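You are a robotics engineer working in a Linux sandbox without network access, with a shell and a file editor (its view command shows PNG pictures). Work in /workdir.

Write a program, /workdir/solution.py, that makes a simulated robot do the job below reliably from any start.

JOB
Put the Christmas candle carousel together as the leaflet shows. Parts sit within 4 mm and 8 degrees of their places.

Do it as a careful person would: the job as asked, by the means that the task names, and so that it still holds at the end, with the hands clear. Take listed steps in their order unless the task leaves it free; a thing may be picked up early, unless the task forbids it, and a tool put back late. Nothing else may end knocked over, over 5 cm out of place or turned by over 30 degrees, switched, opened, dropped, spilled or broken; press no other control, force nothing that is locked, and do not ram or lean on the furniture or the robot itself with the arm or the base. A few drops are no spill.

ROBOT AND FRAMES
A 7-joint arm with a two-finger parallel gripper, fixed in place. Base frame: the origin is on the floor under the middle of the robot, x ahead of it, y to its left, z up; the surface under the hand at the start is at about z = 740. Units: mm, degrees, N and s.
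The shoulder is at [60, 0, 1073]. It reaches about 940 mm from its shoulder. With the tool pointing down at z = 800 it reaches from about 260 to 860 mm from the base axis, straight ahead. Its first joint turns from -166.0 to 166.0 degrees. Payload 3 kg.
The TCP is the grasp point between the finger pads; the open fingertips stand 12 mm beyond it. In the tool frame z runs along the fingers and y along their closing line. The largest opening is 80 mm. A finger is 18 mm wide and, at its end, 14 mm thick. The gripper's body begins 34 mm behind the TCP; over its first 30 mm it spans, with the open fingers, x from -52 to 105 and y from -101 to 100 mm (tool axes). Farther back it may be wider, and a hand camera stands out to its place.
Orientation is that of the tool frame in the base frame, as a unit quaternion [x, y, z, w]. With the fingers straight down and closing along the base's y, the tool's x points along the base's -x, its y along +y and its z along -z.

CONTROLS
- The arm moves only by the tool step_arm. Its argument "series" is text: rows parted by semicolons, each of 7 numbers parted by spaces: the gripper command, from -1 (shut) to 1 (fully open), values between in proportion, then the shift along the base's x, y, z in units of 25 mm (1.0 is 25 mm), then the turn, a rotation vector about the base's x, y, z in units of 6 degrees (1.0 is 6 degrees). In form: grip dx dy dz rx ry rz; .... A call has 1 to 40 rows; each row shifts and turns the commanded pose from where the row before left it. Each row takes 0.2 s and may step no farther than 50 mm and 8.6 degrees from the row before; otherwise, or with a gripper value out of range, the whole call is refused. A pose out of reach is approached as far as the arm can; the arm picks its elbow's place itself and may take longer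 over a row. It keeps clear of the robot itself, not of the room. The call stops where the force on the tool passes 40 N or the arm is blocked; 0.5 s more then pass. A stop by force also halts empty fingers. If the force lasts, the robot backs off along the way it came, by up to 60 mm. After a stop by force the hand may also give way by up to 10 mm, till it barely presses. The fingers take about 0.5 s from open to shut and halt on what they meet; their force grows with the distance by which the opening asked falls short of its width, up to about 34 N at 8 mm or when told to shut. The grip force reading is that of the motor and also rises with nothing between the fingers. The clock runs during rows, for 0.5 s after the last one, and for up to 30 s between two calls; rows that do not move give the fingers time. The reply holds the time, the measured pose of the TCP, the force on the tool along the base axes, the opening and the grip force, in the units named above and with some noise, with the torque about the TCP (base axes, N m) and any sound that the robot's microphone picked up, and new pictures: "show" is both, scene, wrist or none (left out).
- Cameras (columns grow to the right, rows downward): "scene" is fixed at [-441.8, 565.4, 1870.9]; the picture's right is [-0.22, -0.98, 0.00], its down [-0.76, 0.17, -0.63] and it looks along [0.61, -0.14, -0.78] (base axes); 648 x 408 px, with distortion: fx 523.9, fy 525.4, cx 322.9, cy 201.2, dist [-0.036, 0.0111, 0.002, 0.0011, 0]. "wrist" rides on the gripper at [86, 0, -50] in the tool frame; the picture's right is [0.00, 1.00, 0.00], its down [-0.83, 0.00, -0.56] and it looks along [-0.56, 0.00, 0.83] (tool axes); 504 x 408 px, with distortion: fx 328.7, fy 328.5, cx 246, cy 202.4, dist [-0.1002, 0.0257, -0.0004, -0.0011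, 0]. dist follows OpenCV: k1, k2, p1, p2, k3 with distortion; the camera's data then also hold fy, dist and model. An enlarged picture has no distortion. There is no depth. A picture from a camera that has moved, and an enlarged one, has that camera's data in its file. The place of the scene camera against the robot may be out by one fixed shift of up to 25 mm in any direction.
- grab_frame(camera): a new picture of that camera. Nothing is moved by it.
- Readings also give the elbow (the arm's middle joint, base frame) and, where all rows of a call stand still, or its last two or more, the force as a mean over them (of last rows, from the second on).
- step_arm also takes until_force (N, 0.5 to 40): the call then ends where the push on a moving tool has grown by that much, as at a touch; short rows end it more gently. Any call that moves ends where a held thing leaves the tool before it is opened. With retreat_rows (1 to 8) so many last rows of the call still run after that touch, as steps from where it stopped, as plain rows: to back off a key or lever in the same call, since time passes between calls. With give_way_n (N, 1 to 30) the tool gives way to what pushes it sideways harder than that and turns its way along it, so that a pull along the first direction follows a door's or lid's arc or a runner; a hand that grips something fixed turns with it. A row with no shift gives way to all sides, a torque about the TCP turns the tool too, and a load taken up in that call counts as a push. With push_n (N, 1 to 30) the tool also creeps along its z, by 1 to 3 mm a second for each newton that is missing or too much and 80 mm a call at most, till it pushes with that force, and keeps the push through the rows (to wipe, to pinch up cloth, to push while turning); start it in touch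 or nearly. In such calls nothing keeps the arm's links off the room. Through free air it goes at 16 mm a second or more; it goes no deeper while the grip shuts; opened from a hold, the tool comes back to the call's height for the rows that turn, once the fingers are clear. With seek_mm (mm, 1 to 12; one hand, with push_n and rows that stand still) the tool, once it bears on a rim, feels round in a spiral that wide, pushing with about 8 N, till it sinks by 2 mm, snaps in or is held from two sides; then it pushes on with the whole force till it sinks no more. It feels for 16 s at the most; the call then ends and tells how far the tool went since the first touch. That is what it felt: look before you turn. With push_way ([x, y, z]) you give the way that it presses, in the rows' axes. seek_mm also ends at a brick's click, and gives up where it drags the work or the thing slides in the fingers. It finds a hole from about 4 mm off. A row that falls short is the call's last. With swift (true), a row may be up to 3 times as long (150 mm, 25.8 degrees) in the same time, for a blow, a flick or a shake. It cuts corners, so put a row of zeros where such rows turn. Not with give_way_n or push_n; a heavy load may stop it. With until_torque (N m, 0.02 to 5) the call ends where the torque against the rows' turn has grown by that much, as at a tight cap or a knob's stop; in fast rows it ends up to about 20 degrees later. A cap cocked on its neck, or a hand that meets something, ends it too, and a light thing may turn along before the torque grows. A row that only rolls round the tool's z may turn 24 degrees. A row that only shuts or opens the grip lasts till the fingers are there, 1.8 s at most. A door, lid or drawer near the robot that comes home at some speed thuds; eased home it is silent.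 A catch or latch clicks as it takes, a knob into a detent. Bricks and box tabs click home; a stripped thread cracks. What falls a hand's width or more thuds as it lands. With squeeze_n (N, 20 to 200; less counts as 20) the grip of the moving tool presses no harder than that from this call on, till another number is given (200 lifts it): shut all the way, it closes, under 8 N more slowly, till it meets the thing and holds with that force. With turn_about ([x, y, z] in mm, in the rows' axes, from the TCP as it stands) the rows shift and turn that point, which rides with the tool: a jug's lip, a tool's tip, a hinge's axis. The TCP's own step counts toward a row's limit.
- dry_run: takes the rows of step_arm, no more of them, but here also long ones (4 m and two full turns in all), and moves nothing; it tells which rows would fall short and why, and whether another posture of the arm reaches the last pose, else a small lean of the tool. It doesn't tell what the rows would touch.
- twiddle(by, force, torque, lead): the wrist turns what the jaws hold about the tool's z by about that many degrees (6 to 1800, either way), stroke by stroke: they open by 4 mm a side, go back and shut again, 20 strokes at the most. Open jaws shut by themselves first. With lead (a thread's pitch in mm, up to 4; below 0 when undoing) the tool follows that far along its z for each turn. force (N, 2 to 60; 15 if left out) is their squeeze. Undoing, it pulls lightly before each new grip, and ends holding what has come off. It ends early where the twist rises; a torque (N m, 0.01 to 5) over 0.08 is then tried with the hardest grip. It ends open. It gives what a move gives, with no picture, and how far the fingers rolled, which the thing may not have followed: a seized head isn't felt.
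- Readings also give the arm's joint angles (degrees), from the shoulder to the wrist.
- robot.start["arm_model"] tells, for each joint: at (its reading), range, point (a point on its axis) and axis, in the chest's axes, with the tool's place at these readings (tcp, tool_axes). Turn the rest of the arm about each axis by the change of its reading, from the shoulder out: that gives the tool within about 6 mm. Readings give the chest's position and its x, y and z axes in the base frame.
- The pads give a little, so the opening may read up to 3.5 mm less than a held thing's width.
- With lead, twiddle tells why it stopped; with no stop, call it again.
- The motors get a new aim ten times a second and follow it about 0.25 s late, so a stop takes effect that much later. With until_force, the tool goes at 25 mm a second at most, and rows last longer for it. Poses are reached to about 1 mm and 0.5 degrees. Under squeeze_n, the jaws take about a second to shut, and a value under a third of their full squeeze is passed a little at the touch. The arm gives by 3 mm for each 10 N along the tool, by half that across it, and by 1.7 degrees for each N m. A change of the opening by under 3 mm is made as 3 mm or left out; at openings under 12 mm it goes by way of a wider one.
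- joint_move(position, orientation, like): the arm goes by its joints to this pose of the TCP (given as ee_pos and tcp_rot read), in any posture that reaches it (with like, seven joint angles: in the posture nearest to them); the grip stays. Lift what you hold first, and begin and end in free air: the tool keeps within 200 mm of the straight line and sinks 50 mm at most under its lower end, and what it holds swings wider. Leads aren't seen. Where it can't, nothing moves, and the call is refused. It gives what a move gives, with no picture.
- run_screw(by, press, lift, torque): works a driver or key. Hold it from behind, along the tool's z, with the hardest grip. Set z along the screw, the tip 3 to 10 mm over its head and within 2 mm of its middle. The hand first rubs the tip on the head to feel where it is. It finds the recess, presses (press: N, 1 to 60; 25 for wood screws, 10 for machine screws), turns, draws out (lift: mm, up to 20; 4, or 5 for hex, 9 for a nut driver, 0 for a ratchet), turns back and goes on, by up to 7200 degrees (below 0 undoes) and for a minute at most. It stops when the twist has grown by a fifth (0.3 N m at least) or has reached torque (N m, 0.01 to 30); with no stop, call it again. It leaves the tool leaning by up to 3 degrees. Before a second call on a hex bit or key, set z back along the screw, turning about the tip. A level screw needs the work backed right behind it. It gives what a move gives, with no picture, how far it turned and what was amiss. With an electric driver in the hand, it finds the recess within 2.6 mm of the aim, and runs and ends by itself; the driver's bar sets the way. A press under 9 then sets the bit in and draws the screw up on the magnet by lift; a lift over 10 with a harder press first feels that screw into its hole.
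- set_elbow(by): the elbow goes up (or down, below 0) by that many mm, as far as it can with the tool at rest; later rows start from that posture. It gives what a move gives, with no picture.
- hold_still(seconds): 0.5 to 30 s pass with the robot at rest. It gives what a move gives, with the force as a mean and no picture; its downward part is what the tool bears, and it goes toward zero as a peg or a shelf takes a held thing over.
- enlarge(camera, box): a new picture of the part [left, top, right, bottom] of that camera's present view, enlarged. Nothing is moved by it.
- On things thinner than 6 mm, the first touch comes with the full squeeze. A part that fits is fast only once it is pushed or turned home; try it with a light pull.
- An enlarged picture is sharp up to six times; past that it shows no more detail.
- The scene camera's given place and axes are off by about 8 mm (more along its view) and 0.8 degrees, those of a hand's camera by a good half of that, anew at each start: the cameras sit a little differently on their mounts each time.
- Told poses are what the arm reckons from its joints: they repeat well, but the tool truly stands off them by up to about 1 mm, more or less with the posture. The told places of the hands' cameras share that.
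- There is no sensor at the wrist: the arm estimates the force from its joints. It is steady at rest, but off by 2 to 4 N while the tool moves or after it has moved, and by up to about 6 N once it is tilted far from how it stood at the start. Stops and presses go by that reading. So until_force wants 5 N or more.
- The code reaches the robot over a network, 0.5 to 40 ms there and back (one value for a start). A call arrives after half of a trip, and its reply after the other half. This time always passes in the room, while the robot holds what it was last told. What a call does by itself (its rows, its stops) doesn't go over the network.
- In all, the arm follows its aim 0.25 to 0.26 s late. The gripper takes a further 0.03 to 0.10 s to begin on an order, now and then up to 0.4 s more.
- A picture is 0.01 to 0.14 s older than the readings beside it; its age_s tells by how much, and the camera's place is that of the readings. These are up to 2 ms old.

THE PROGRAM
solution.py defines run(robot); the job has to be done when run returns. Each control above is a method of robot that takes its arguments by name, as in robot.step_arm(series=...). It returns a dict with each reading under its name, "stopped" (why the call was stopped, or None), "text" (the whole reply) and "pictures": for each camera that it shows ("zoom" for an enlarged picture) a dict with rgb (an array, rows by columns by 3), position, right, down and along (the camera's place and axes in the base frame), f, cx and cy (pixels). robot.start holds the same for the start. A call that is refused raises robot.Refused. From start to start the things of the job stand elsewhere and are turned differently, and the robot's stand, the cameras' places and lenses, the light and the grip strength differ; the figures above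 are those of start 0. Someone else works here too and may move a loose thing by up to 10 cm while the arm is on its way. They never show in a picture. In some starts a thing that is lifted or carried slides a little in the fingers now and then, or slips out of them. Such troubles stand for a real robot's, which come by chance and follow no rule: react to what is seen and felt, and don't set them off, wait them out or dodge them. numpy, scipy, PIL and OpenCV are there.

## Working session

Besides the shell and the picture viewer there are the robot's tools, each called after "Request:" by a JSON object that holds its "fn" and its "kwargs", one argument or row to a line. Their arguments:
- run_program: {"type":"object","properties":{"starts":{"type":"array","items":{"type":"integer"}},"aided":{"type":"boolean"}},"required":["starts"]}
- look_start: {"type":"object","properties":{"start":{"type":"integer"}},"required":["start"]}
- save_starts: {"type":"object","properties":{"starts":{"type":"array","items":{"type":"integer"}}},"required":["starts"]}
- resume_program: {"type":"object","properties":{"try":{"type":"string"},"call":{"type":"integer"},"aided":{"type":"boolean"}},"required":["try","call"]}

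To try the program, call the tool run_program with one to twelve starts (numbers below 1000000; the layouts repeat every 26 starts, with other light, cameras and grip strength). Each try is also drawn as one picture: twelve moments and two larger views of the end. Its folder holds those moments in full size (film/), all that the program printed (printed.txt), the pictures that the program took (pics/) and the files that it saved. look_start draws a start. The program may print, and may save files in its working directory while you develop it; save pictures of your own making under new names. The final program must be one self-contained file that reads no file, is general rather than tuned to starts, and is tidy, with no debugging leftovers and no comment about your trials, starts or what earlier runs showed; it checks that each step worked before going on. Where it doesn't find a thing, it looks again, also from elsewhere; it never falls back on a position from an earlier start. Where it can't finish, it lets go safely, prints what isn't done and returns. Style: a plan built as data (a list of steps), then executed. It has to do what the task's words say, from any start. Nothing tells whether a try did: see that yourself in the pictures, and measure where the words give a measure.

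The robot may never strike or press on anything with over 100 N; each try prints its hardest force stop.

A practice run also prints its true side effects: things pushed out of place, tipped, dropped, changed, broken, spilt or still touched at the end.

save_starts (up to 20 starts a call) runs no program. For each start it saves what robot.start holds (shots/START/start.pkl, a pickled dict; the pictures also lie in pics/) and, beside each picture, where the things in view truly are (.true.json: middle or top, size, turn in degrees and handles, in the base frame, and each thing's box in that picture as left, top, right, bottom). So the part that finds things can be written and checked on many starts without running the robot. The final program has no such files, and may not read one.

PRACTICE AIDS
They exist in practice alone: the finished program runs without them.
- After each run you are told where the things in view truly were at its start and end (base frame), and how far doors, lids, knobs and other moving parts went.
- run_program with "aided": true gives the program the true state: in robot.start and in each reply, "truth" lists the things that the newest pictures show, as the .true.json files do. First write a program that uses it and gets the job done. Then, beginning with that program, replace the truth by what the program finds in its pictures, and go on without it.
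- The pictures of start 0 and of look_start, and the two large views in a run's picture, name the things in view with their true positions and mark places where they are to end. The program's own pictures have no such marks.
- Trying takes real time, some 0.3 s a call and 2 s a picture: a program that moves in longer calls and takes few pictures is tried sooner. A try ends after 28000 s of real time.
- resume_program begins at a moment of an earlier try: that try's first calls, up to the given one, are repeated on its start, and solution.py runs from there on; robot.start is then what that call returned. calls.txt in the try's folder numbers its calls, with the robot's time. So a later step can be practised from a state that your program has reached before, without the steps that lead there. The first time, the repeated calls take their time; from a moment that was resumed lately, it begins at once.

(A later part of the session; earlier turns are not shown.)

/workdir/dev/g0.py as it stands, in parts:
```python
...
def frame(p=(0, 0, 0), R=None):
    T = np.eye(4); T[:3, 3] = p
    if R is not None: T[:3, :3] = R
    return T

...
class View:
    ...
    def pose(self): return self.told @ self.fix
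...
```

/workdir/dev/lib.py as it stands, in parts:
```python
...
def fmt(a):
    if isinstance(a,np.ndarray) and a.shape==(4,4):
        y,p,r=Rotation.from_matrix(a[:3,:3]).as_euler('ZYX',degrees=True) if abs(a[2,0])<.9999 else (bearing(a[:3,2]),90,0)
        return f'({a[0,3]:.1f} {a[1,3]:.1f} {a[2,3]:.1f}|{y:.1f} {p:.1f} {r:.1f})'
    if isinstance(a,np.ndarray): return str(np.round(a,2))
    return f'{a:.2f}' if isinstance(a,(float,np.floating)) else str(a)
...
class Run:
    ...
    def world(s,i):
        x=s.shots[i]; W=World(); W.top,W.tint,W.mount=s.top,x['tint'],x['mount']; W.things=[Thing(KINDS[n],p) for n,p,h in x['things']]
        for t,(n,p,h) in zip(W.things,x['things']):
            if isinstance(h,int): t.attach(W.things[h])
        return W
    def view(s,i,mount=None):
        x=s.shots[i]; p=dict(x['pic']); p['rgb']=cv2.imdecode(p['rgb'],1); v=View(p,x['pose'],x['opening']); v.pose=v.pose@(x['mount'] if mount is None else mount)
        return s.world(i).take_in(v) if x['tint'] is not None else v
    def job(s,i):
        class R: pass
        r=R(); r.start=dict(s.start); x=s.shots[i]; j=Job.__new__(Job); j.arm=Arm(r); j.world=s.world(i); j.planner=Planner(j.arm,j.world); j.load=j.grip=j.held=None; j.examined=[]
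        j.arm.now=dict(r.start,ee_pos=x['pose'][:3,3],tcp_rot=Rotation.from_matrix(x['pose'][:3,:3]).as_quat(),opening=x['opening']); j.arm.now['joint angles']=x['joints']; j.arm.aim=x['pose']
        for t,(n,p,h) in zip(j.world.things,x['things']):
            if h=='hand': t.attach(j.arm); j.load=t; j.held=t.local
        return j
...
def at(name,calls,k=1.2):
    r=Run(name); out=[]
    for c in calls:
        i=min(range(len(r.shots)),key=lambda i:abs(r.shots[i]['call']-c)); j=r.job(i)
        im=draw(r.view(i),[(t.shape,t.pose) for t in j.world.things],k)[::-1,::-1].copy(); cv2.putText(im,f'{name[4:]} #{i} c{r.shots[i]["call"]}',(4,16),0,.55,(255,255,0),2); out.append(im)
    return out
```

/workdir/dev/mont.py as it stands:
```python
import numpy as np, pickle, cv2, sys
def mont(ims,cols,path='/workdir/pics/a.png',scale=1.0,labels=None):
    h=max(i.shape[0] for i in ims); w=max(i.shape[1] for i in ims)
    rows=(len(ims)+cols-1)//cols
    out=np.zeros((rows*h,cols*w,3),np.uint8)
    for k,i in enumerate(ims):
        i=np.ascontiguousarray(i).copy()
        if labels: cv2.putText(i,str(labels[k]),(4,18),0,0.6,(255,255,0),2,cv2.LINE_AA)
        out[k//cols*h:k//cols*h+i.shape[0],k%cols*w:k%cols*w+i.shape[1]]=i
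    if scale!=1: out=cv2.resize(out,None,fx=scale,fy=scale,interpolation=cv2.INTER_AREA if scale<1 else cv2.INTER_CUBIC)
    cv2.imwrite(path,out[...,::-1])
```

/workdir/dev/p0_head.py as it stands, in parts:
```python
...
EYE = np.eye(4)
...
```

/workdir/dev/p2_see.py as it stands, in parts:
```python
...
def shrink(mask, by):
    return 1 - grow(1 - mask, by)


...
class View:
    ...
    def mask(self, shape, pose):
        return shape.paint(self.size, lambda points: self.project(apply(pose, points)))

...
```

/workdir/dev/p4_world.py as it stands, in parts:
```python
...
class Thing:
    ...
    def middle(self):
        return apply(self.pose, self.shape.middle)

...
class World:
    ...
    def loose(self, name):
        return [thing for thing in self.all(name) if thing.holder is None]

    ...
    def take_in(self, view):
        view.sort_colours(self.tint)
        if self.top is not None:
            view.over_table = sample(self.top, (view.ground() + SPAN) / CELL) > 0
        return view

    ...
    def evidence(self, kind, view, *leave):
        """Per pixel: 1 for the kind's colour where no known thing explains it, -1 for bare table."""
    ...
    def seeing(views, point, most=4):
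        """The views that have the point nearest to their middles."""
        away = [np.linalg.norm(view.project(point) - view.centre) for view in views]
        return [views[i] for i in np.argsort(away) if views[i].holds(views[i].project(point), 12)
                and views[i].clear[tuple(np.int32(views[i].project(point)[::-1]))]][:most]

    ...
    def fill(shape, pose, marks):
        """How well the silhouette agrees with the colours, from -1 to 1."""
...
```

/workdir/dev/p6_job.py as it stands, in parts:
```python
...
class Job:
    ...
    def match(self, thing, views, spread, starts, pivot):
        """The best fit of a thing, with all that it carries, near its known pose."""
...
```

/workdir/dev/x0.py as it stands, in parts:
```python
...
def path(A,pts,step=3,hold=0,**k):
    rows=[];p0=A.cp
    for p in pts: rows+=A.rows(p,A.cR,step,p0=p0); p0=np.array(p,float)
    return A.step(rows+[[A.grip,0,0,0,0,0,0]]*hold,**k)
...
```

```bash
cd /workdir/dev; ./lg 027_start101 255 325; echo; echo ======; ./lg 027_start106 215 305
```

```text
#49  258   sight base (487.7 346.1 740.0|135.1 0.0 0.0) 0.73 502
 258   sight candle (543.4 401.5 762.9|15.1 1.0 -0.1) 0.79 90
 258   seat 0.80 1.06
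 258   seat 0.80 1.06
 258   seat 0.80 1.06
 258 move post 19 0.13 (179.3 550.1 758.5|144.0 0.0 0.0) tool (179.3 550.1 844.5|-96.0 0.0 -180.0)
#50  263   sight post (180.1 549.6 758.5|144.0 0.0 0.0) 0.67 301
 266   gripped 18.00 (179.5 550.0 845.5|-96.0 0.1 179.9)
 270   sight post (179.8 549.3 827.1|83.8 -0.1 0.2) 0.74 316
#51  272 STOP joint_move the held thing left the tool; the commanded pose is now the measured one [ 256.   526.9 1058.2]
 272 SOUND heard: thud
 273 TROUBLE the post slipped out of the fingers
#52 #53 #54  283 follow (487.7 347.5 740.0|135.1 0.0 0.0) 0.75 860
 283 move post 19 0.12 (224.1 517.1 758.5|144.0 0.0 0.0) tool (224.1 517.1 844.5|-111.0 0.0 -180.0)
#55  287   sight post (224.3 517.1 758.5|144.0 0.0 0.0) 0.67 300
 287 TROUBLE something has been moved
#56 #57 #58  297 follow (487.3 347.6 740.0|133.9 0.0 0.0) 0.76 314
 297 move post 19 0.12 (224.2 517.1 758.5|143.7 0.0 0.0) tool (224.2 517.1 844.5|-111.3 0.0 -180.0)
#59  301   sight post (224.3 516.9 758.5|143.7 0.0 0.0) 0.70 300
 304   gripped 18.00 (224.5 517.5 844.9|-111.6 0.2 -179.9)
 308   sight post (223.4 516.8 828.0|68.2 -0.3 0.7) 0.74 313
#60  313   sight post (538.4 294.4 811.3|-1.0 0.2 0.2) 0.76 307
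#61  313   sight base (487.6 346.3 740.0|135.1 0.0 0.0) 0.67 509
 316   sight post (539.9 294.1 786.1|0.2 -0.1 -0.1) 0.74 306
#62  316   sight base (487.4 346.3 740.0|135.2 0.0 0.0) 0.70 429
 318   inserted 0.25 [0 0] [-0.8 -0.6 -0.1] (540.3 294.6 848.9|-179.7 0.3 -179.2)
#63  323   sight base (487.6 346.4 740.0|135.3 0.0 0.0) 0.69 446
 323   sight post (539.4 294.4 761.5|0.3 -0.3 0.1) 0.77 297
 323   seat 1.01 0.36
 323   seat 1.01 0.36
 323   seat 1.01 0.36
 323 TROUBLE no post can be taken

======
#44  217   sight candle (196.7 483.1 746.0|119.4 0.0 0.0) 0.80 94
 220   gripped 13.80 (197.1 482.8 794.1|-105.6 0.0 -180.0)
 224   sight candle (196.8 483.6 815.1|74.7 -0.2 0.2) 0.89 89
#45  229   sight candle (392.6 360.3 815.0|45.2 0.4 -0.1) 0.80 86
#46  229   sight base (447.2 415.7 740.0|135.2 0.0 0.0) 0.58 870
 232   sight candle (392.2 360.6 788.4|45.1 -0.0 0.2) 0.84 87
#47  232   sight base (447.1 415.8 740.0|134.8 0.0 0.0) 0.56 895
 234   inserted 0.19 [0 0] [-1.2 -0.7  0.1] (392.3 361.2 812.3|-134.8 0.3 179.8)
 238 SOUND heard: thud
#48  239   sight base (447.3 415.4 740.0|135.0 0.0 0.0) 0.56 870
 239   sight candle (392.2 359.7 767.4|45.0 -0.6 0.2) 0.17 96
#49 #50 #51  249   sight candle (392.6 359.9 763.7|45.0 -0.2 -0.1) 0.25 198
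 249 TROUBLE the candle is not in its seat
#52 #53 #54  258 follow (447.9 415.3 740.0|136.1 0.0 0.0) 0.57 2064
 258 move candle 14 1.39 (170.6 529.7 746.0|119.4 0.0 0.0) tool (170.6 529.7 794.0|164.4 -12.0 -180.0)
#55  263   sight candle (169.7 529.9 746.0|119.4 0.0 0.0) 0.82 85
 266   gripped 13.80 (170.1 529.8 794.0|164.4 -12.1 -180.0)
 270   sight candle (170.0 529.5 815.4|-15.2 -0.4 0.0) 0.84 90
#56  275   sight candle (501.8 471.1 812.5|76.0 0.3 -0.2) 0.85 91
#57  275   sight base (447.0 416.1 740.0|135.4 0.0 0.0) 0.51 649
 278   sight candle (501.7 471.6 789.0|75.6 0.1 -0.1) 0.82 91
#58  278   sight base (447.1 415.9 740.0|135.1 0.0 0.0) 0.50 588
 280   inserted 0.52 [0 0] [-1.8 -0.7  1.3] (502.5 471.8 813.4|-105.3 -12.1 -179.8)
#59  285   sight base (447.0 415.9 740.0|135.0 0.0 0.0) 0.53 603
 285   sight candle (501.9 471.3 763.4|75.0 0.1 -1.0) 0.23 80
#60 #61 #62  295   sight candle (502.1 470.6 763.5|75.0 0.1 0.1) 0.31 185
 295 TROUBLE the candle is not in its seat
#63 #64 #65  304 follow (447.6 415.9 740.0|135.3 0.0 0.0) 0.60 1966
 304   seat 10.23 90.00
 304 TROUBLE no candle can be taken
```

View /workdir/runs/027_start101/film.png

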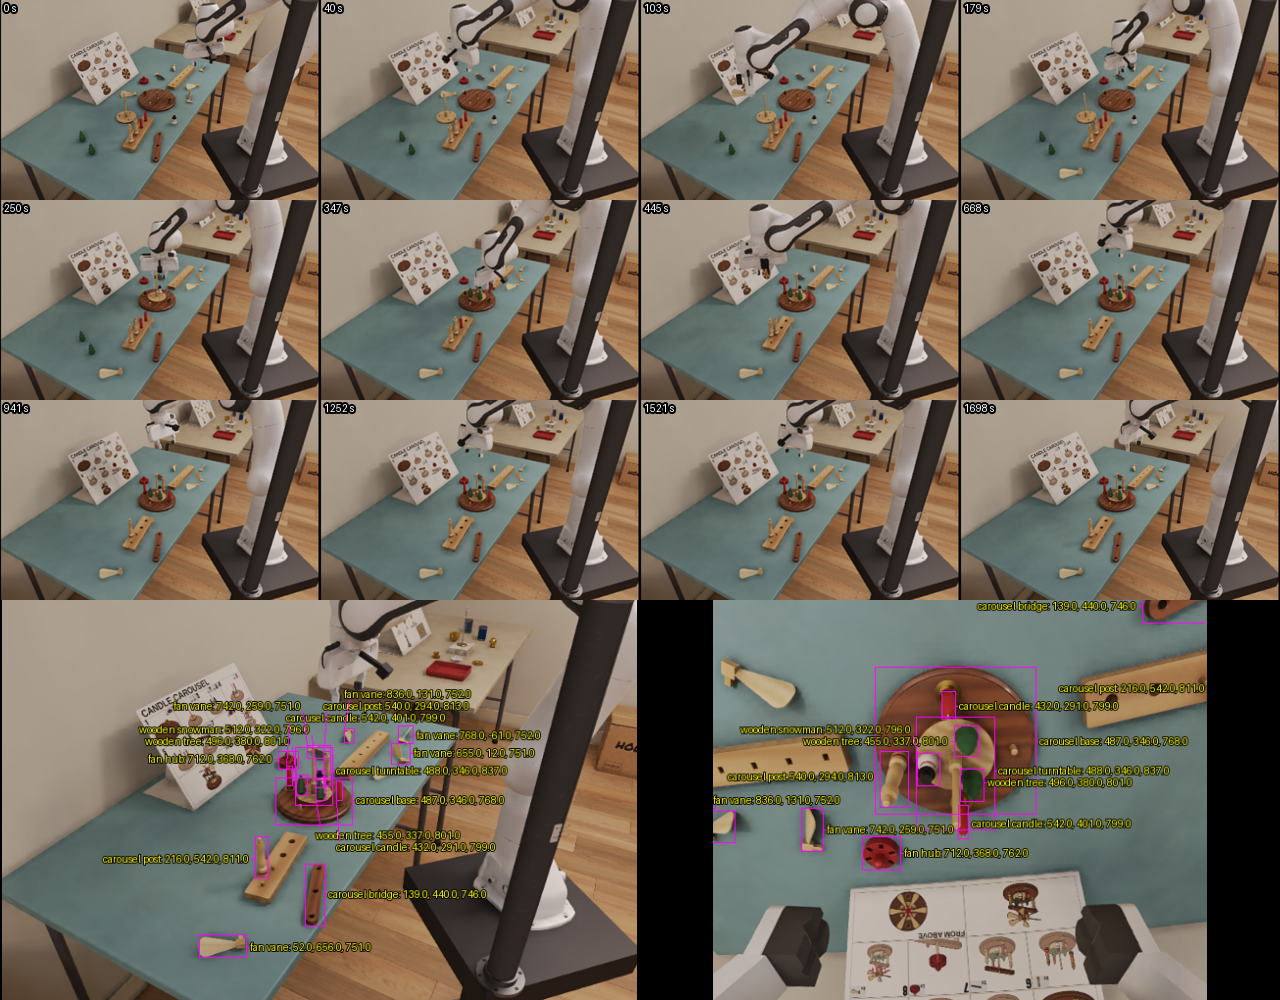

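```bash
cd /workdir/dev; grep -E " find (post|candle)" ../runs/027_start101/log.txt | tail -8; grep -E " (find|follow|calibrate|TROUBLE)" ../runs/027_start106/log.txt | head -40 | cut -c1-110; cat > t.py <<'E'
from lib import *
ims=at('027_start101',[277,283,287,297])+at('027_start106',[49,229,232,239,278])
mont(ims,3)
E
python3 t.py
```

```text
  46 find post rack (246.4 501.8 740.0|144.0 0.0 0.0) 0.70 1.14 3
  46 find candle (313.4 452.3 746.0|144.0 0.0 0.0) 0.70 1.26 4
  46 find candle (269.2 485.0 746.0|144.0 0.0 0.0) 0.70 1.25 3
  46 find post (179.3 550.1 758.5|144.0 0.0 0.0) 0.58 0.99 3
  46 find post (223.8 517.8 758.5|144.0 0.0 0.0) 0.56 0.85 3
 283 find post (508.3 258.9 751.4|-162.7 88.8 -180.0) 0.57 0.69 1
  25 find base (407.5 454.5 740.0|134.5 0.0 0.0) 0.62 1.09 4
  25 find leaflet (587.8 620.0 740.0|-41.6 0.0 0.0) 0.89 1.26 2
  25 find turntable (328.9 686.2 740.0|36.4 0.0 0.0) 0.65 1.11 4
  45 calibrate [ 2.8  0.8  1.5  0.2  0.2 -0.1] 0.73
  45 find leaflet (583.9 621.8 740.0|-41.4 0.0 0.0) 0.83 1.19 3
  45 find vane rack (619.3 193.6 740.0|134.9 0.0 0.0) 0.80 1.28 4
  45 find post rack (156.4 554.5 740.0|119.4 0.0 0.0) 0.74 1.17 4
  45 find bridge (96.3 469.8 740.0|135.9 0.0 0.0) 0.62 0.99 3
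  45 find turntable (324.9 686.8 740.0|28.2 0.0 0.0) 0.71 1.19 4
  45 find hub (238.4 375.0 740.0|51.5 0.0 0.0) 0.62 1.09 4
  45 find candle (197.3 482.0 746.0|119.4 0.0 0.0) 0.72 1.29 4
  45 find candle (170.6 529.7 746.0|119.4 0.0 0.0) 0.68 1.24 4
  45 find post (115.8 626.3 758.5|119.4 0.0 0.0) 0.55 0.97 3
  45 find post (142.7 578.6 758.5|119.4 0.0 0.0) 0.58 0.84 4
  45 find tree (237.7 801.9 740.0|0.0 0.0 0.0) 0.76 1.14 2
  45 find tree (195.6 673.9 740.0|0.0 0.0 0.0) 0.65 1.03 4
  45 find snowman (512.8 172.2 740.0|0.0 0.0 0.0) 0.63 1.02 3
  45 find vane (689.3 265.1 746.0|59.2 -9.5 -90.0) 0.78 1.25 4
  45 find vane (530.6 74.5 745.6|4.8 -9.4 -90.0) 0.80 1.25 3
  45 find vane (600.6 428.8 745.8|45.4 -9.5 -90.0) 0.75 1.24 4
  45 find vane (852.7 99.6 745.8|157.6 -9.4 -90.0) 0.75 1.23 1
  45 find vane (396.4 261.1 745.4|-37.0 -9.4 -90.2) 0.75 1.21 4
  45 find vane (765.3 260.4 745.9|-2.4 -9.4 -90.0) 0.73 1.20 3
  49 TROUBLE something has been moved
  59 follow (447.8 415.9 740.0|135.1 0.0 0.0) 0.61 2239
 249 TROUBLE the candle is not in its seat
 258 follow (447.9 415.3 740.0|136.1 0.0 0.0) 0.57 2064
 258 find candle (406.5 349.3 740.0|0.0 0.0 0.0) 0.46 0.62 3
 295 TROUBLE the candle is not in its seat
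 304 follow (447.6 415.9 740.0|135.3 0.0 0.0) 0.60 1966
 304 find candle (506.8 462.7 767.0|-74.2 90.0 0.0) 0.85 1.26 3
 304 TROUBLE no candle can be taken
 313 follow (447.8 415.9 740.0|136.2 0.0 0.0) 0.61 1950
 313 TROUBLE no candle can be taken
 322 follow (447.8 415.9 740.0|136.5 0.0 0.0) 0.60 1951
 322 TROUBLE no candle can be taken
 331 follow (447.7 415.8 740.0|136.8 0.0 0.0) 0.61 1948
 331 TROUBLE no candle can be taken
 340 follow (447.6 415.8 740.0|136.9 0.0 0.0) 0.61 1952
 340 TROUBLE no candle can be taken
```

View /workdir/pics/a.png

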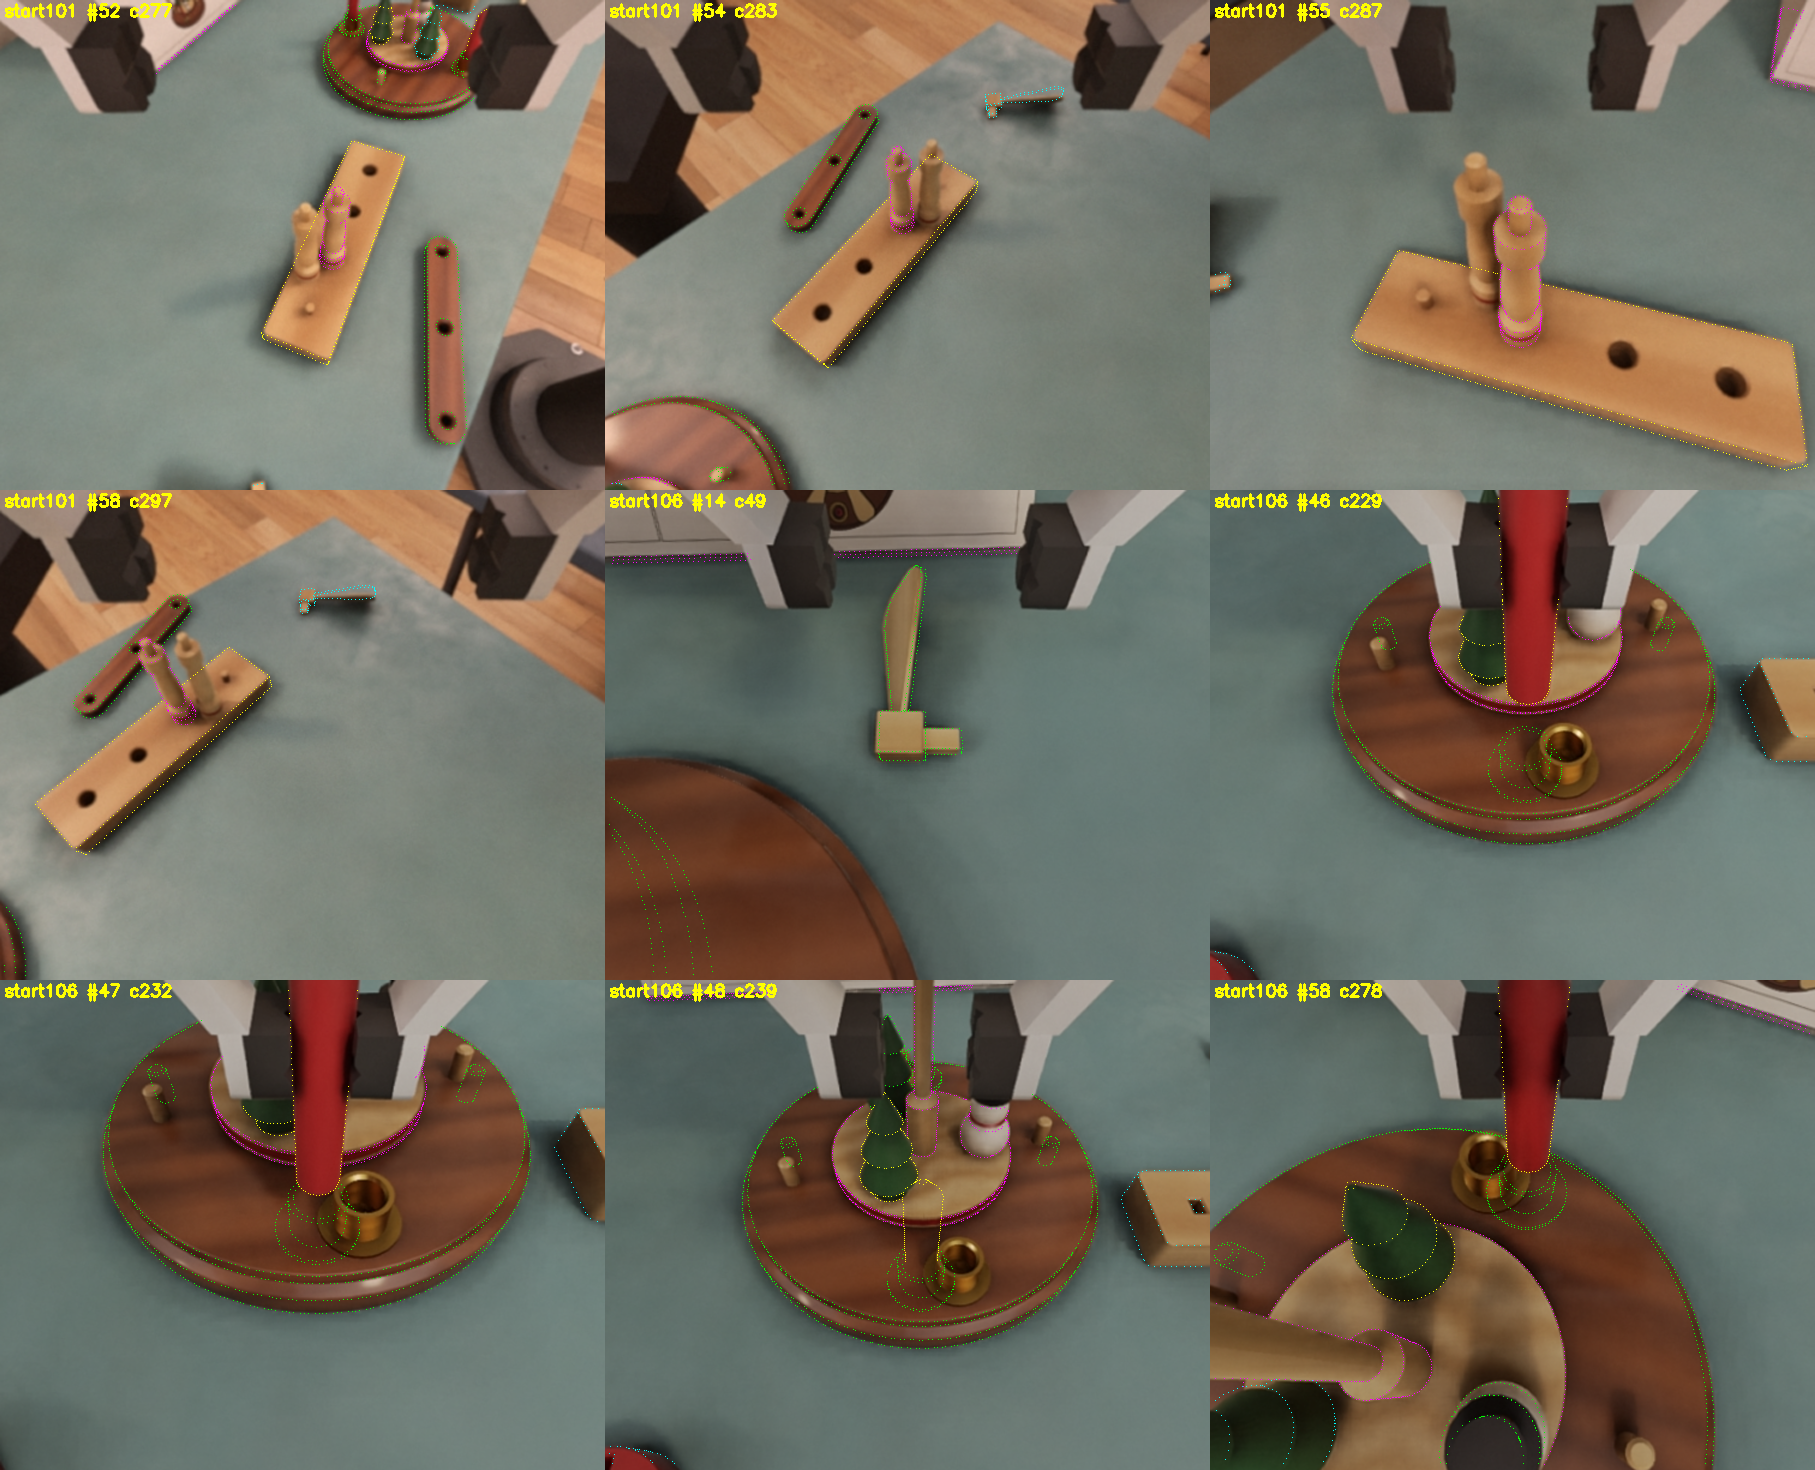

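```bash
cd /workdir/dev; ./lg 027_start103 170 260 | head -40; grep " find tree" ../runs/027_start103/log.txt | cut -c1-90 | head -30 | tail -8; ./lg 027_start103 770 850 | head -30; echo =====; ./lg 027_start108 44 90; echo ====; grep -E "inserted|seat |press" ../runs/027_start105/log.txt | tail -24 | uniq | cut -c1-100; grep inspect ../runs/027_start105/log.txt
```

```text
#34  174   sight turntable (511.3 451.9 763.0|-71.0 0.2 0.1) 0.77 707
 174   sight tree (499.9 484.1 771.1|64.0 -0.1 0.3) 0.74 128
 174   seat 0.34 0.22
 174   seat 0.34 0.22
 174   seat 0.34 0.22
 174 move tree 24 8.94 (386.3 828.3 740.0|0.0 0.0 0.0) tool (383.3 823.1 771.0|-120.0 36.0 -180.0)
#35  181   sight tree (387.4 826.1 740.0|0.0 0.0 0.0) 0.38 192
 181 TROUBLE the tree is not where it was
#36 #37 #38  192 follow (512.8 452.9 739.0|48.8 0.0 0.0) 0.72 9
 192 move tree 24 9.48 (387.1 828.4 740.0|0.0 0.0 0.0) tool (384.1 823.2 771.0|-120.0 36.0 -180.0)
#39  197   sight tree (385.9 826.4 740.0|0.0 0.0 0.0) 0.37 190
 197 TROUBLE the tree is not where it was
#40 #41 #42  208 follow (511.9 452.5 739.0|49.0 0.0 0.0) 0.71 9
 208 move tree 24 9.50 (387.1 828.4 740.0|0.0 0.0 0.0) tool (384.1 823.2 771.0|-120.0 36.0 -180.0)
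#43  213   sight tree (386.2 826.6 740.0|0.0 0.0 0.0) 0.37 190
 213 TROUBLE the tree is not where it was
#44 #45 #46  224 follow (511.6 453.0 739.0|48.8 0.0 0.0) 0.75 9
 224 move tree 24 9.43 (387.1 828.4 740.0|0.0 0.0 0.0) tool (384.1 823.2 771.0|-120.0 36.0 -180.0)
#47  229   sight tree (386.1 826.4 740.0|0.0 0.0 0.0) 0.35 189
 229 TROUBLE the tree is not where it was
#48 #49 #50  240 follow (511.9 452.7 739.0|48.7 0.0 0.0) 0.76 11
 240 move tree 24 9.78 (387.5 828.3 740.0|0.0 0.0 0.0) tool (384.5 823.1 771.0|-120.0 36.0 -180.0)
#51  245   sight tree (386.3 826.8 740.0|0.0 0.0 0.0) 0.35 189
 245 TROUBLE the tree is not where it was
#52 #53 #54  256 follow (512.6 452.9 739.0|49.0 0.0 0.0) 0.77 9
 256 move tree 24 9.48 (387.1 828.4 740.0|0.0 0.0 0.0) tool (384.1 823.2 771.0|-120.0 36.0 -180.0)
 416 find tree (387.1 828.5 740.0|0.0 0.0 0.0) 0.60 0.74 3
 432 find tree (387.1 828.5 740.0|0.0 0.0 0.0) 0.63 0.78 3
 448 find tree (387.1 828.4 740.0|0.0 0.0 0.0) 0.64 0.79 3
 464 find tree (387.2 828.4 740.0|0.0 0.0 0.0) 0.64 0.79 3
 480 find tree (387.2 828.4 740.0|0.0 0.0 0.0) 0.65 0.79 3
 496 find tree (387.1 828.4 740.0|0.0 0.0 0.0) 0.64 0.79 3
 512 find tree (387.2 828.4 740.0|0.0 0.0 0.0) 0.67 0.81 3
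 528 find tree (387.1 828.5 740.0|0.0 0.0 0.0) 0.66 0.81 3
 773   sight vane (839.8 109.1 810.5|127.9 -13.0 -88.7) 0.51 302
 773   slid (-0.6 1.5 0.5|0.7 0.1 0.6) 0.65
#167  778 move vane 9.40 1.05 (838.0 107.3 754.4|121.7 0.0 -28.0) tool (827.3 103.1 775.6|121.7 0.0 152.0)
#168  782   sight vane (838.3 108.9 753.8|122.6 0.4 -28.0) 0.86 163
 785   gripped 8.80 (828.1 104.9 775.4|122.8 0.2 152.0)
 789   sight vane (809.6 91.0 815.2|123.1 -0.2 -26.7) 0.65 229
#169  794   sight vane (495.8 432.6 951.9|-132.3 -2.3 -0.8) 0.63 234
 794   slid (0.5 0.6 -0.5|0.2 -0.3 -1.7) 0.68
#170  794   sight hub (510.0 447.1 883.9|46.5 3.4 -0.0) 0.58 157
 797   sight vane (495.8 433.1 926.6|-133.4 -2.8 -1.1) 0.71 234
#171  797   sight hub (510.2 447.9 883.8|48.4 2.4 0.4) 0.56 221
 799   inserted 0.28 [0 0] [-0.1 -2.1 -2.3] (495.7 433.0 935.4|-131.9 -3.0 -177.7)
#172  804   sight hub (510.5 448.2 883.8|48.6 0.7 -0.0) 0.66 450
 804   sight vane (495.8 432.7 902.5|-131.3 2.2 -1.4) 0.73 248
 804   seat 0.99 3.24
 804   seat 0.99 3.24
 804   seat 0.99 3.24
 804 move vane 32 4.20 (551.9 239.4 745.7|-144.2 -9.5 -89.9) tool (552.2 237.2 754.9|-144.2 0.0 -180.0)
#173  809   sight vane (551.4 237.9 745.4|-144.2 -7.9 -89.2) 0.78 295
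 812   gripped 31.20 (551.6 235.6 755.5|-144.0 0.0 -180.0)
 816   sight vane (552.1 237.7 814.8|-144.5 -8.9 -89.9) 0.72 290
#174  822   sight vane (839.5 108.8 810.1|128.9 -8.4 -88.0) 0.70 288
#175  827 move vane 9.40 2.14 (838.0 107.3 754.4|121.7 0.0 -28.0) tool (827.3 103.1 775.6|121.7 0.0 152.0)
#176  832   sight vane (838.9 107.5 753.6|124.3 0.5 -28.1) 0.86 177
 832 TROUBLE something has been moved
#177 #178 #179  843 follow (509.0 448.3 739.0|47.5 0.0 0.0) 0.77 435
 843 move vane 9.40 1.73 (840.2 107.9 753.5|124.4 0.3 -28.0) tool (829.7 103.3 774.7|124.4 0.3 152.0)
#180  848   sight vane (839.1 107.7 753.5|124.4 0.3 -28.2) 0.86 168
=====
#13   46 calibrate [-2.1  1.2  4.4 -0.1  0.4  0.1] 0.73
  46 move vane 2.40 8.72 (704.0 317.7 745.6|-21.8 -6.8 -80.0) tool (763.8 295.7 767.8|163.4 0.0 157.3)
#14   50   sight vane (704.1 318.4 745.8|-21.5 -6.0 -79.4) 0.83 291
  55 STOP step_arm stopped in row 1: the force on the tool passed its limit at 40 N (the readings are from after the stop); the command
  55   gripped 4.60 (763.9 296.2 772.1|163.9 0.3 157.1)
  59   sight vane (696.7 291.6 805.4|-19.2 -6.7 -79.7) 0.25 266
  59   slid (-0.1 -2.2 -5.5|-0.7 -2.7 -13.7) 0.58
#15   65   sight vane (83.5 650.0 790.5|90.4 -9.3 -89.7) 0.62 231
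  65   slid (-0.7 1.3 0.0|-0.1 -0.1 -1.2) 0.68
#16   70 move vane 32 4.43 (657.6 287.7 745.7|-53.9 -9.4 -89.9) tool (659.8 288.1 754.8|-53.9 0.0 -179.9)
#17   77   sight vane (657.7 288.1 745.5|-53.9 -9.0 -90.2) 0.87 282
  77 TROUBLE something has been moved
#18 #19 #20   87 follow (523.5 381.5 740.1|130.8 0.0 0.0) 0.78 1441
  87 move vane 32 4.61 (657.9 288.1 745.6|-53.7 -9.0 -90.1) tool (660.1 288.5 754.7|-53.8 0.0 179.9)
====
 390   inserted -0.40 [0 0] [-1.5 -2.4  0.3] (471.5 17.2 933.2|108.2 -0.9 -177.8)
 395   seat 0.72 3.57
 439   inserted 0.31 [0 0] [-0.3 -3.2  0.1] (485.4 -25.6 935.0|-71.0 -2.0 -179.3)
 444   seat 0.53 3.28
 487   inserted 0.45 [0 0] [ 0.7 -3.8 -0.3] (463.3 -23.3 934.9|-129.3 -0.5 -178.6)
 492   seat 0.79 3.44
 576   inserted 0.69 [0 0] [-0.4 -3.1  0.1] (499.9 -9.7 933.9|-7.9 -1.1 -177.5)
 581   seat 1.01 3.26
 623   inserted 0.31 [0 0] [-1.7 -1.3 -0.5] (454.8 -1.9 934.7|170.6 -1.2 179.1)
 628   seat 0.99 3.37
 674   inserted -0.17 [0 0] [-0.5 -0.1 -0.3] (491.5 11.0 935.7|-131.5 0.7 178.5)
 679   seat 1.03 2.03
 689 inspect bridge 0.71 352 0.26
 689 inspect turntable 0.79 343 0.22
 689 inspect tree 0.58 64 0.55
 689 inspect tree 0.61 69 0.40
 689 inspect snowman 0.58 148 0.54
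 689 inspect hub 0.58 308 0.34
 689 inspect vane 0.75 386 0.58
 689 inspect vane 0.79 399 0.35
 689 inspect vane 0.67 378 0.41
 689 inspect vane 0.77 350 0.36
 689 inspect vane 0.74 367 0.15
 689 inspect vane 0.56 408 1.26
 689 inspect candle 0.81 78 0.12
 689 inspect candle 0.56 56 1.11
 689 inspect post 0.67 121 0.31
 689 inspect post 0.61 146 1.06
```

```bash
cd /workdir/dev; cat > t.py <<'E'
from lib import *
ims=at('027_start103',[181,188,191,225])+at('027_start108',[50,60,77])+at('027_start105',[683,686])
mont(ims,3)
E
python3 t.py
```

```text
(no output)
```

View /workdir/pics/a.png

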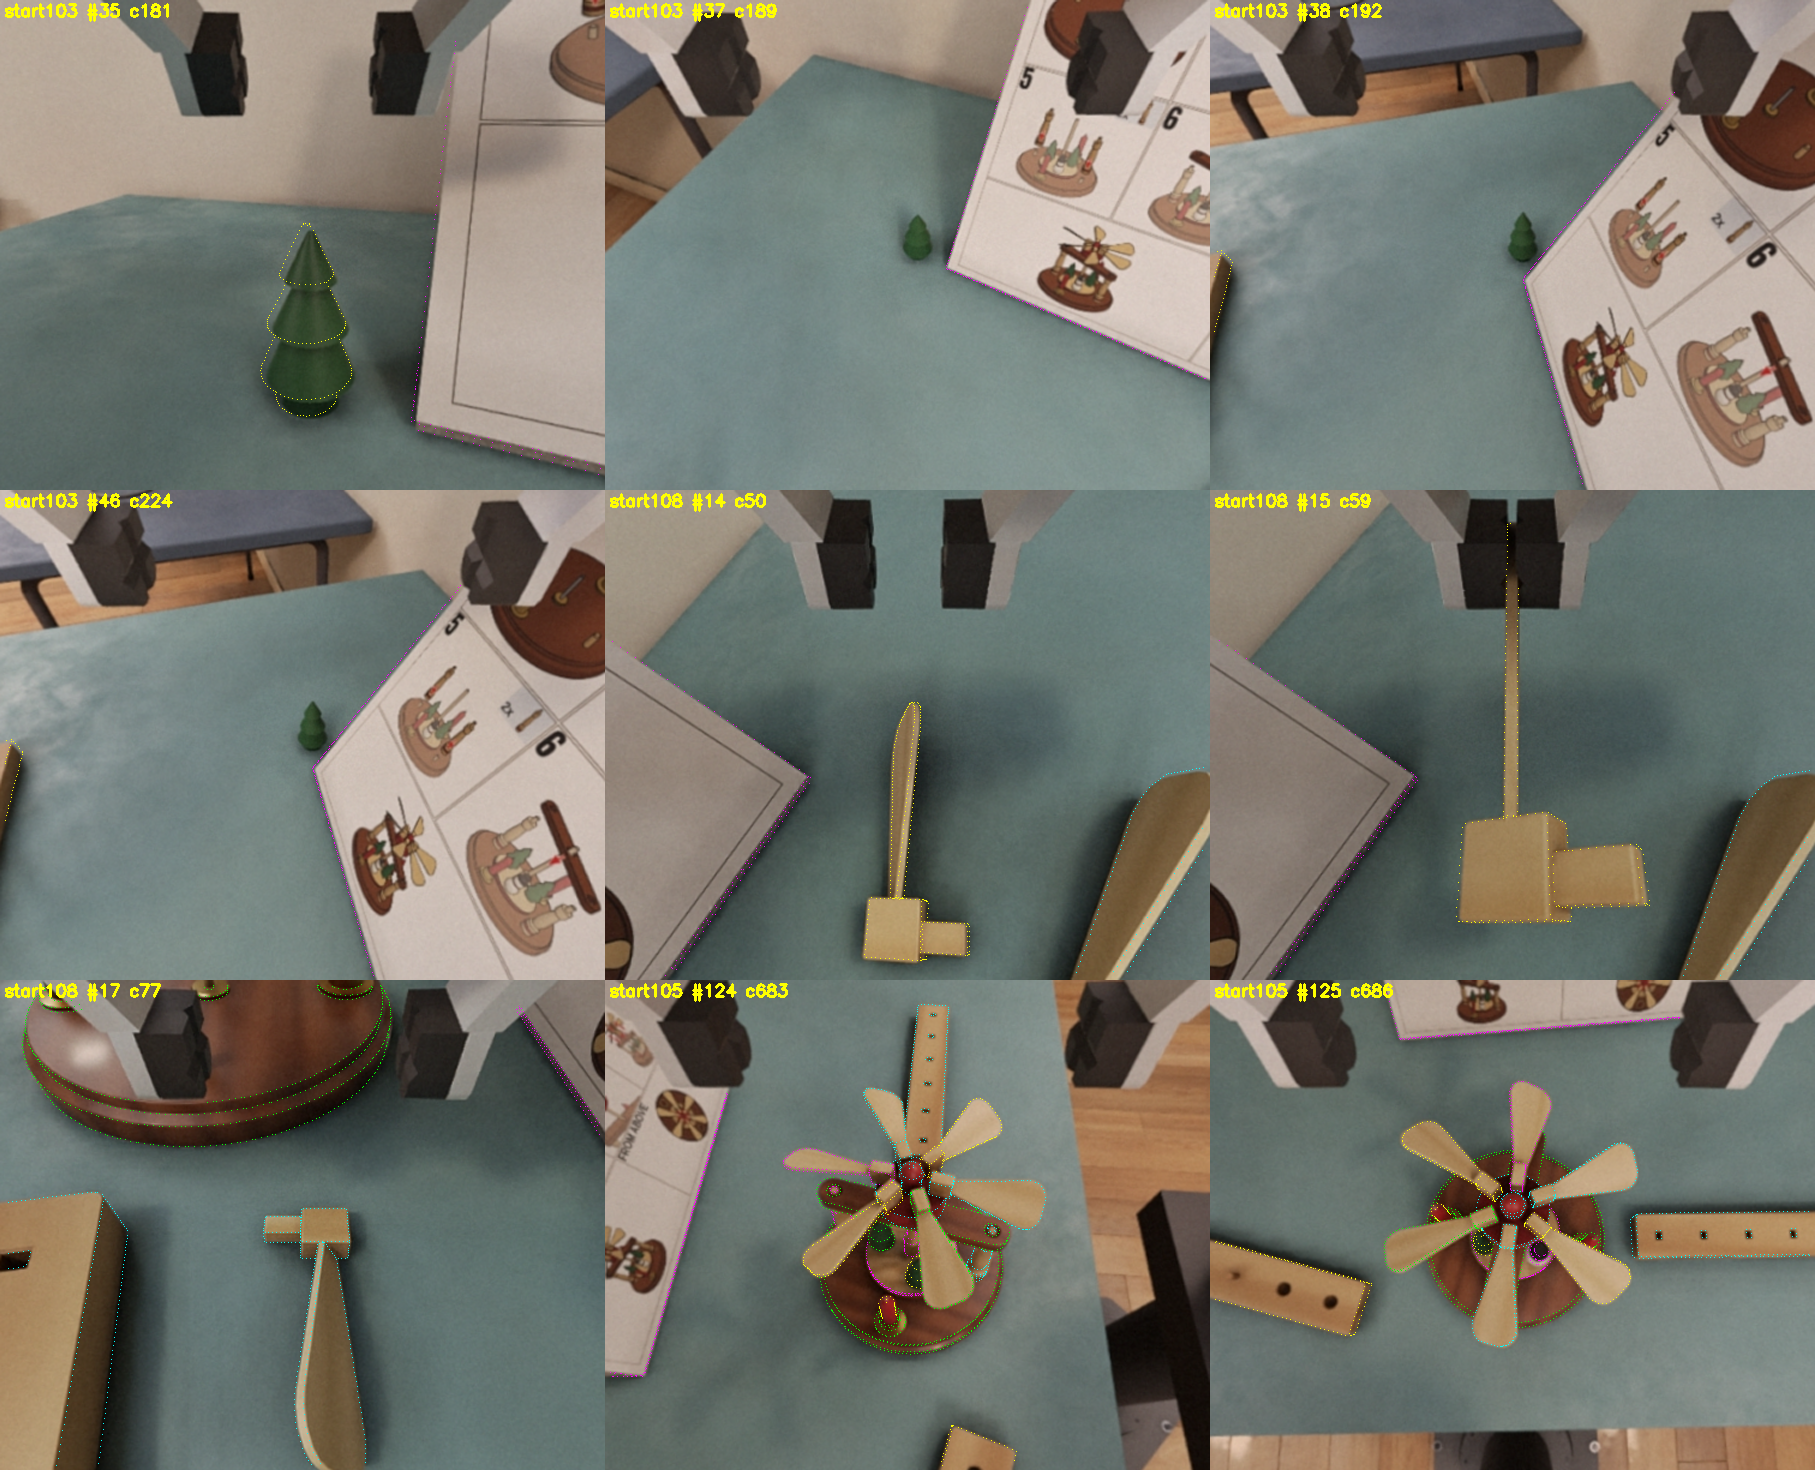

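```bash
cd /workdir/dev; cat > sup.py <<'E'
import glob,sys,numpy as np
from collections import defaultdict
D=defaultdict(list); pin=[]
for f in sorted(sum((glob.glob(f'/workdir/runs/{g}/log.txt') for g in sys.argv[1:]),[])):
    L=[l.split() for l in open(f)]; looks={w[0]:i for i,w in enumerate(L) if w[1]=='look'}; last=None
    for i,w in enumerate(L):
        if w[1]=='move':
            last='loose'
            if w[3]=='2.40': pin.append(any(x[1]=='STOP' and 'force' in x for x in L[i:i+6]))
        if w[1]=='sight':
            role='load' if looks.get(w[0],0)>i else last or 'other'
            if role=='loose': last=None
            D[w[2],role].append((float(w[-2]),int(w[-1])))
for k,v in sorted(D.items()):
    v=np.array(v); print(k,len(v),np.percentile(v[:,0],[0,1,5,25,50]).round(2),np.percentile(v[:,1],[0,5,50]).round())
print('blade pinches',len(pin),'stops',sum(pin))
E
python3 sup.py '024*' '027*'
cat > t.py <<'E'
from lib import *
r=Run('027_start103'); j=r.job(35); v=r.view(35); t=min(j.world.loose('tree'),key=lambda t:np.linalg.norm(t.middle[:2]-(387,828)))
for z in (0,.7,1,2):
    f=j.match(t,[v],[4,4,z,0,0,0],[EYE],frame(t.middle)); print(z,fmt(f.pose),f.support,j.world.fill(t.shape,f.pose,{v:j.world.evidence(t.kind,v,t)}))
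E
python3 t.py; grep calibrate ../runs/027_*/log.txt | cut -c9-
```

```text
('base', 'other') 466 [0.5  0.56 0.64 0.7  0.73] [253. 404. 582.]
('bridge', 'load') 68 [0.5  0.54 0.64 0.7  0.75] [158. 160. 188.]
('bridge', 'loose') 25 [0.61 0.61 0.63 0.76 0.79] [254. 255. 265.]
('bridge', 'other') 20 [0.76 0.77 0.8  0.82 0.83] [247. 248. 257.]
('candle', 'load') 148 [0.61 0.64 0.67 0.75 0.8 ] [65. 72. 92.]
('candle', 'loose') 47 [0.74 0.74 0.75 0.8  0.82] [85. 86. 93.]
('candle', 'other') 48 [0.17 0.2  0.27 0.8  0.81] [78. 80. 89.]
('hub', 'load') 61 [0.28 0.44 0.62 0.66 0.69] [250. 251. 357.]
('hub', 'loose') 21 [0.46 0.47 0.51 0.56 0.62] [456. 457. 464.]
('hub', 'other') 303 [0.5  0.53 0.58 0.63 0.68] [102. 168. 531.]
('post', 'load') 135 [0.36 0.64 0.67 0.75 0.79] [145. 281. 315.]
('post', 'loose') 46 [0.61 0.61 0.62 0.7  0.72] [280. 285. 300.]
('post', 'other') 44 [0.14 0.37 0.69 0.77 0.79] [ 17. 277. 296.]
('snowman', 'load') 72 [0.46 0.47 0.49 0.56 0.6 ] [188. 191. 218.]
('snowman', 'loose') 24 [0.6  0.61 0.63 0.68 0.7 ] [164. 181. 192.]
('snowman', 'other') 24 [0.6  0.6  0.61 0.66 0.69] [167. 180. 192.]
('tree', 'load') 149 [0.39 0.51 0.65 0.76 0.8 ] [ 76.  89. 113.]
('tree', 'loose') 76 [0.28 0.32 0.35 0.37 0.66] [112. 118. 136.]
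('tree', 'other') 47 [0.4  0.51 0.67 0.72 0.74] [112. 115. 132.]
('turntable', 'load') 72 [0.67 0.68 0.7  0.73 0.75] [799. 818. 836.]
('turntable', 'loose') 27 [0.65 0.65 0.66 0.7  0.74] [511. 522. 670.]
('turntable', 'other') 239 [0.59 0.61 0.64 0.71 0.75] [492. 555. 712.]
('vane', 'load') 789 [0.09 0.13 0.34 0.66 0.71] [ 53.  75. 205.]
('vane', 'loose') 370 [0.05 0.62 0.69 0.73 0.8 ] [117. 171. 262.]
('vane', 'other') 118 [0.59 0.6  0.64 0.68 0.72] [128. 170. 204.]
blade pinches 29 stops 1
0 (387.4 826.1 740.0|0.0 0.0 0.0) 0.38219979673737625 0.6719974665457241
0.7 (388.2 828.9 737.5|0.0 0.0 0.0) 0.7270503340654363 0.7830358452540328
1 (388.5 829.5 737.0|0.0 0.0 0.0) 0.797193593471614 0.7964862668044422
2 (388.7 829.8 736.7|0.0 0.0 0.0) 0.8094283850581155 0.8036951907249396
027_start100/log.txt:  45 calibrate [ 0.4  1.1 -2.3  0.4  0.2  0.1] 0.72
027_start101/log.txt:  46 calibrate [-0.3 -1.9  2.1 -0.3  0.4  0.1] 0.69
027_start102/log.txt:  45 calibrate [ 3.2 -1.3  0.5  0.3  0.3  0.1] 0.71
027_start103/log.txt:  45 calibrate [-1.7 -1.7  0.  -0.4  0.5 -0.2] 0.72
027_start104/log.txt:  45 calibrate [-0.5 -1.2 -6.5 -0.3  0.6  0.3] 0.74
027_start105/log.txt:  45 calibrate [-0.7 -1.7  2.8  0.3 -0.3  0.1] 0.69
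027_start106/log.txt:  45 calibrate [ 2.8  0.8  1.5  0.2  0.2 -0.1] 0.73
027_start107/log.txt:  45 calibrate [ 3.8 -1.5 10.6 -0.3 -0.  -0.2] 0.76
027_start108/log.txt:  46 calibrate [-2.1  1.2  4.4 -0.1  0.4  0.1] 0.73
027_start109/log.txt:  46 calibrate [ 1.4  1.8 -4.  -0.3  0.5  0.6] 0.69
027_start110/log.txt:  46 calibrate [-1.  -1.2  1.7 -0.2 -0.7 -0.2] 0.75
027_start111/log.txt:  46 calibrate [-2.2 -1.6  3.7  0.3  0.1 -0.1] 0.72
```

```bash
cd /workdir/dev; cat ../runs/02[4-7]*/log.txt | awk '$2=="find" && $NF==1 && $(NF-1)>=.62 {print $3,$(NF-2),$(NF-1)}' | sort -k2,2n | uniq -c | head -24 | tr '\n' ';'; echo; cat > t.py <<'E'
from lib import *
import glob
from collections import Counter
for d in sorted(glob.glob('/workdir/runs/027_*')):
    name=os.path.basename(d); r=Run(name); W=r.world(14); mount=r.shots[14]['mount']; C=Counter()
    for i in range(14):
        x=r.shots[i]; p=dict(x['pic']); p['rgb']=cv2.imdecode(p['rgb'],1); v=View(p,x['pose'],x['opening']); v.pose=v.pose@mount; W.take_in(v)
        for t in W.things:
            if W.seeing([v],t.middle):
                m=v.mask(t.shape,t.pose)&v.colours['table']&v.clear
                for k in (2,3):
                    if shrink(np.uint8(m),k).any(): C[t.kind.name,k]+=1
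    print(name,dict(C))
E
python3 t.py
```

```text
      1 vane 0.53 0.77;      1 post 0.57 0.69;      1 vane 0.58 0.95;      1 vane 0.59 1.02;      1 turntable 0.63 1.12;      1 candle 0.65 1.00;      1 snowman 0.65 1.03;      1 vane 0.67 1.09;      1 vane 0.68 1.14;      1 vane 0.69 1.10;      1 vane 0.69 1.13;      1 vane 0.69 1.15;      1 candle 0.70 1.06;      1 vane 0.70 1.12;      1 candle 0.71 1.06;      1 vane 0.71 1.16;      1 candle 0.72 1.09;      1 candle 0.73 1.08;      1 candle 0.73 1.10;      1 vane 0.73 0.85;      1 turntable 0.74 1.23;      1 vane 0.74 1.21;      1 candle 0.75 1.08;      1 candle 0.75 1.10;
027_start100 {}
027_start101 {}
027_start102 {}
027_start103 {}
027_start104 {}
027_start105 {}
027_start106 {}
027_start107 {}
027_start108 {}
027_start109 {('snowman', 2): 1}
027_start110 {}
027_start111 {}
```

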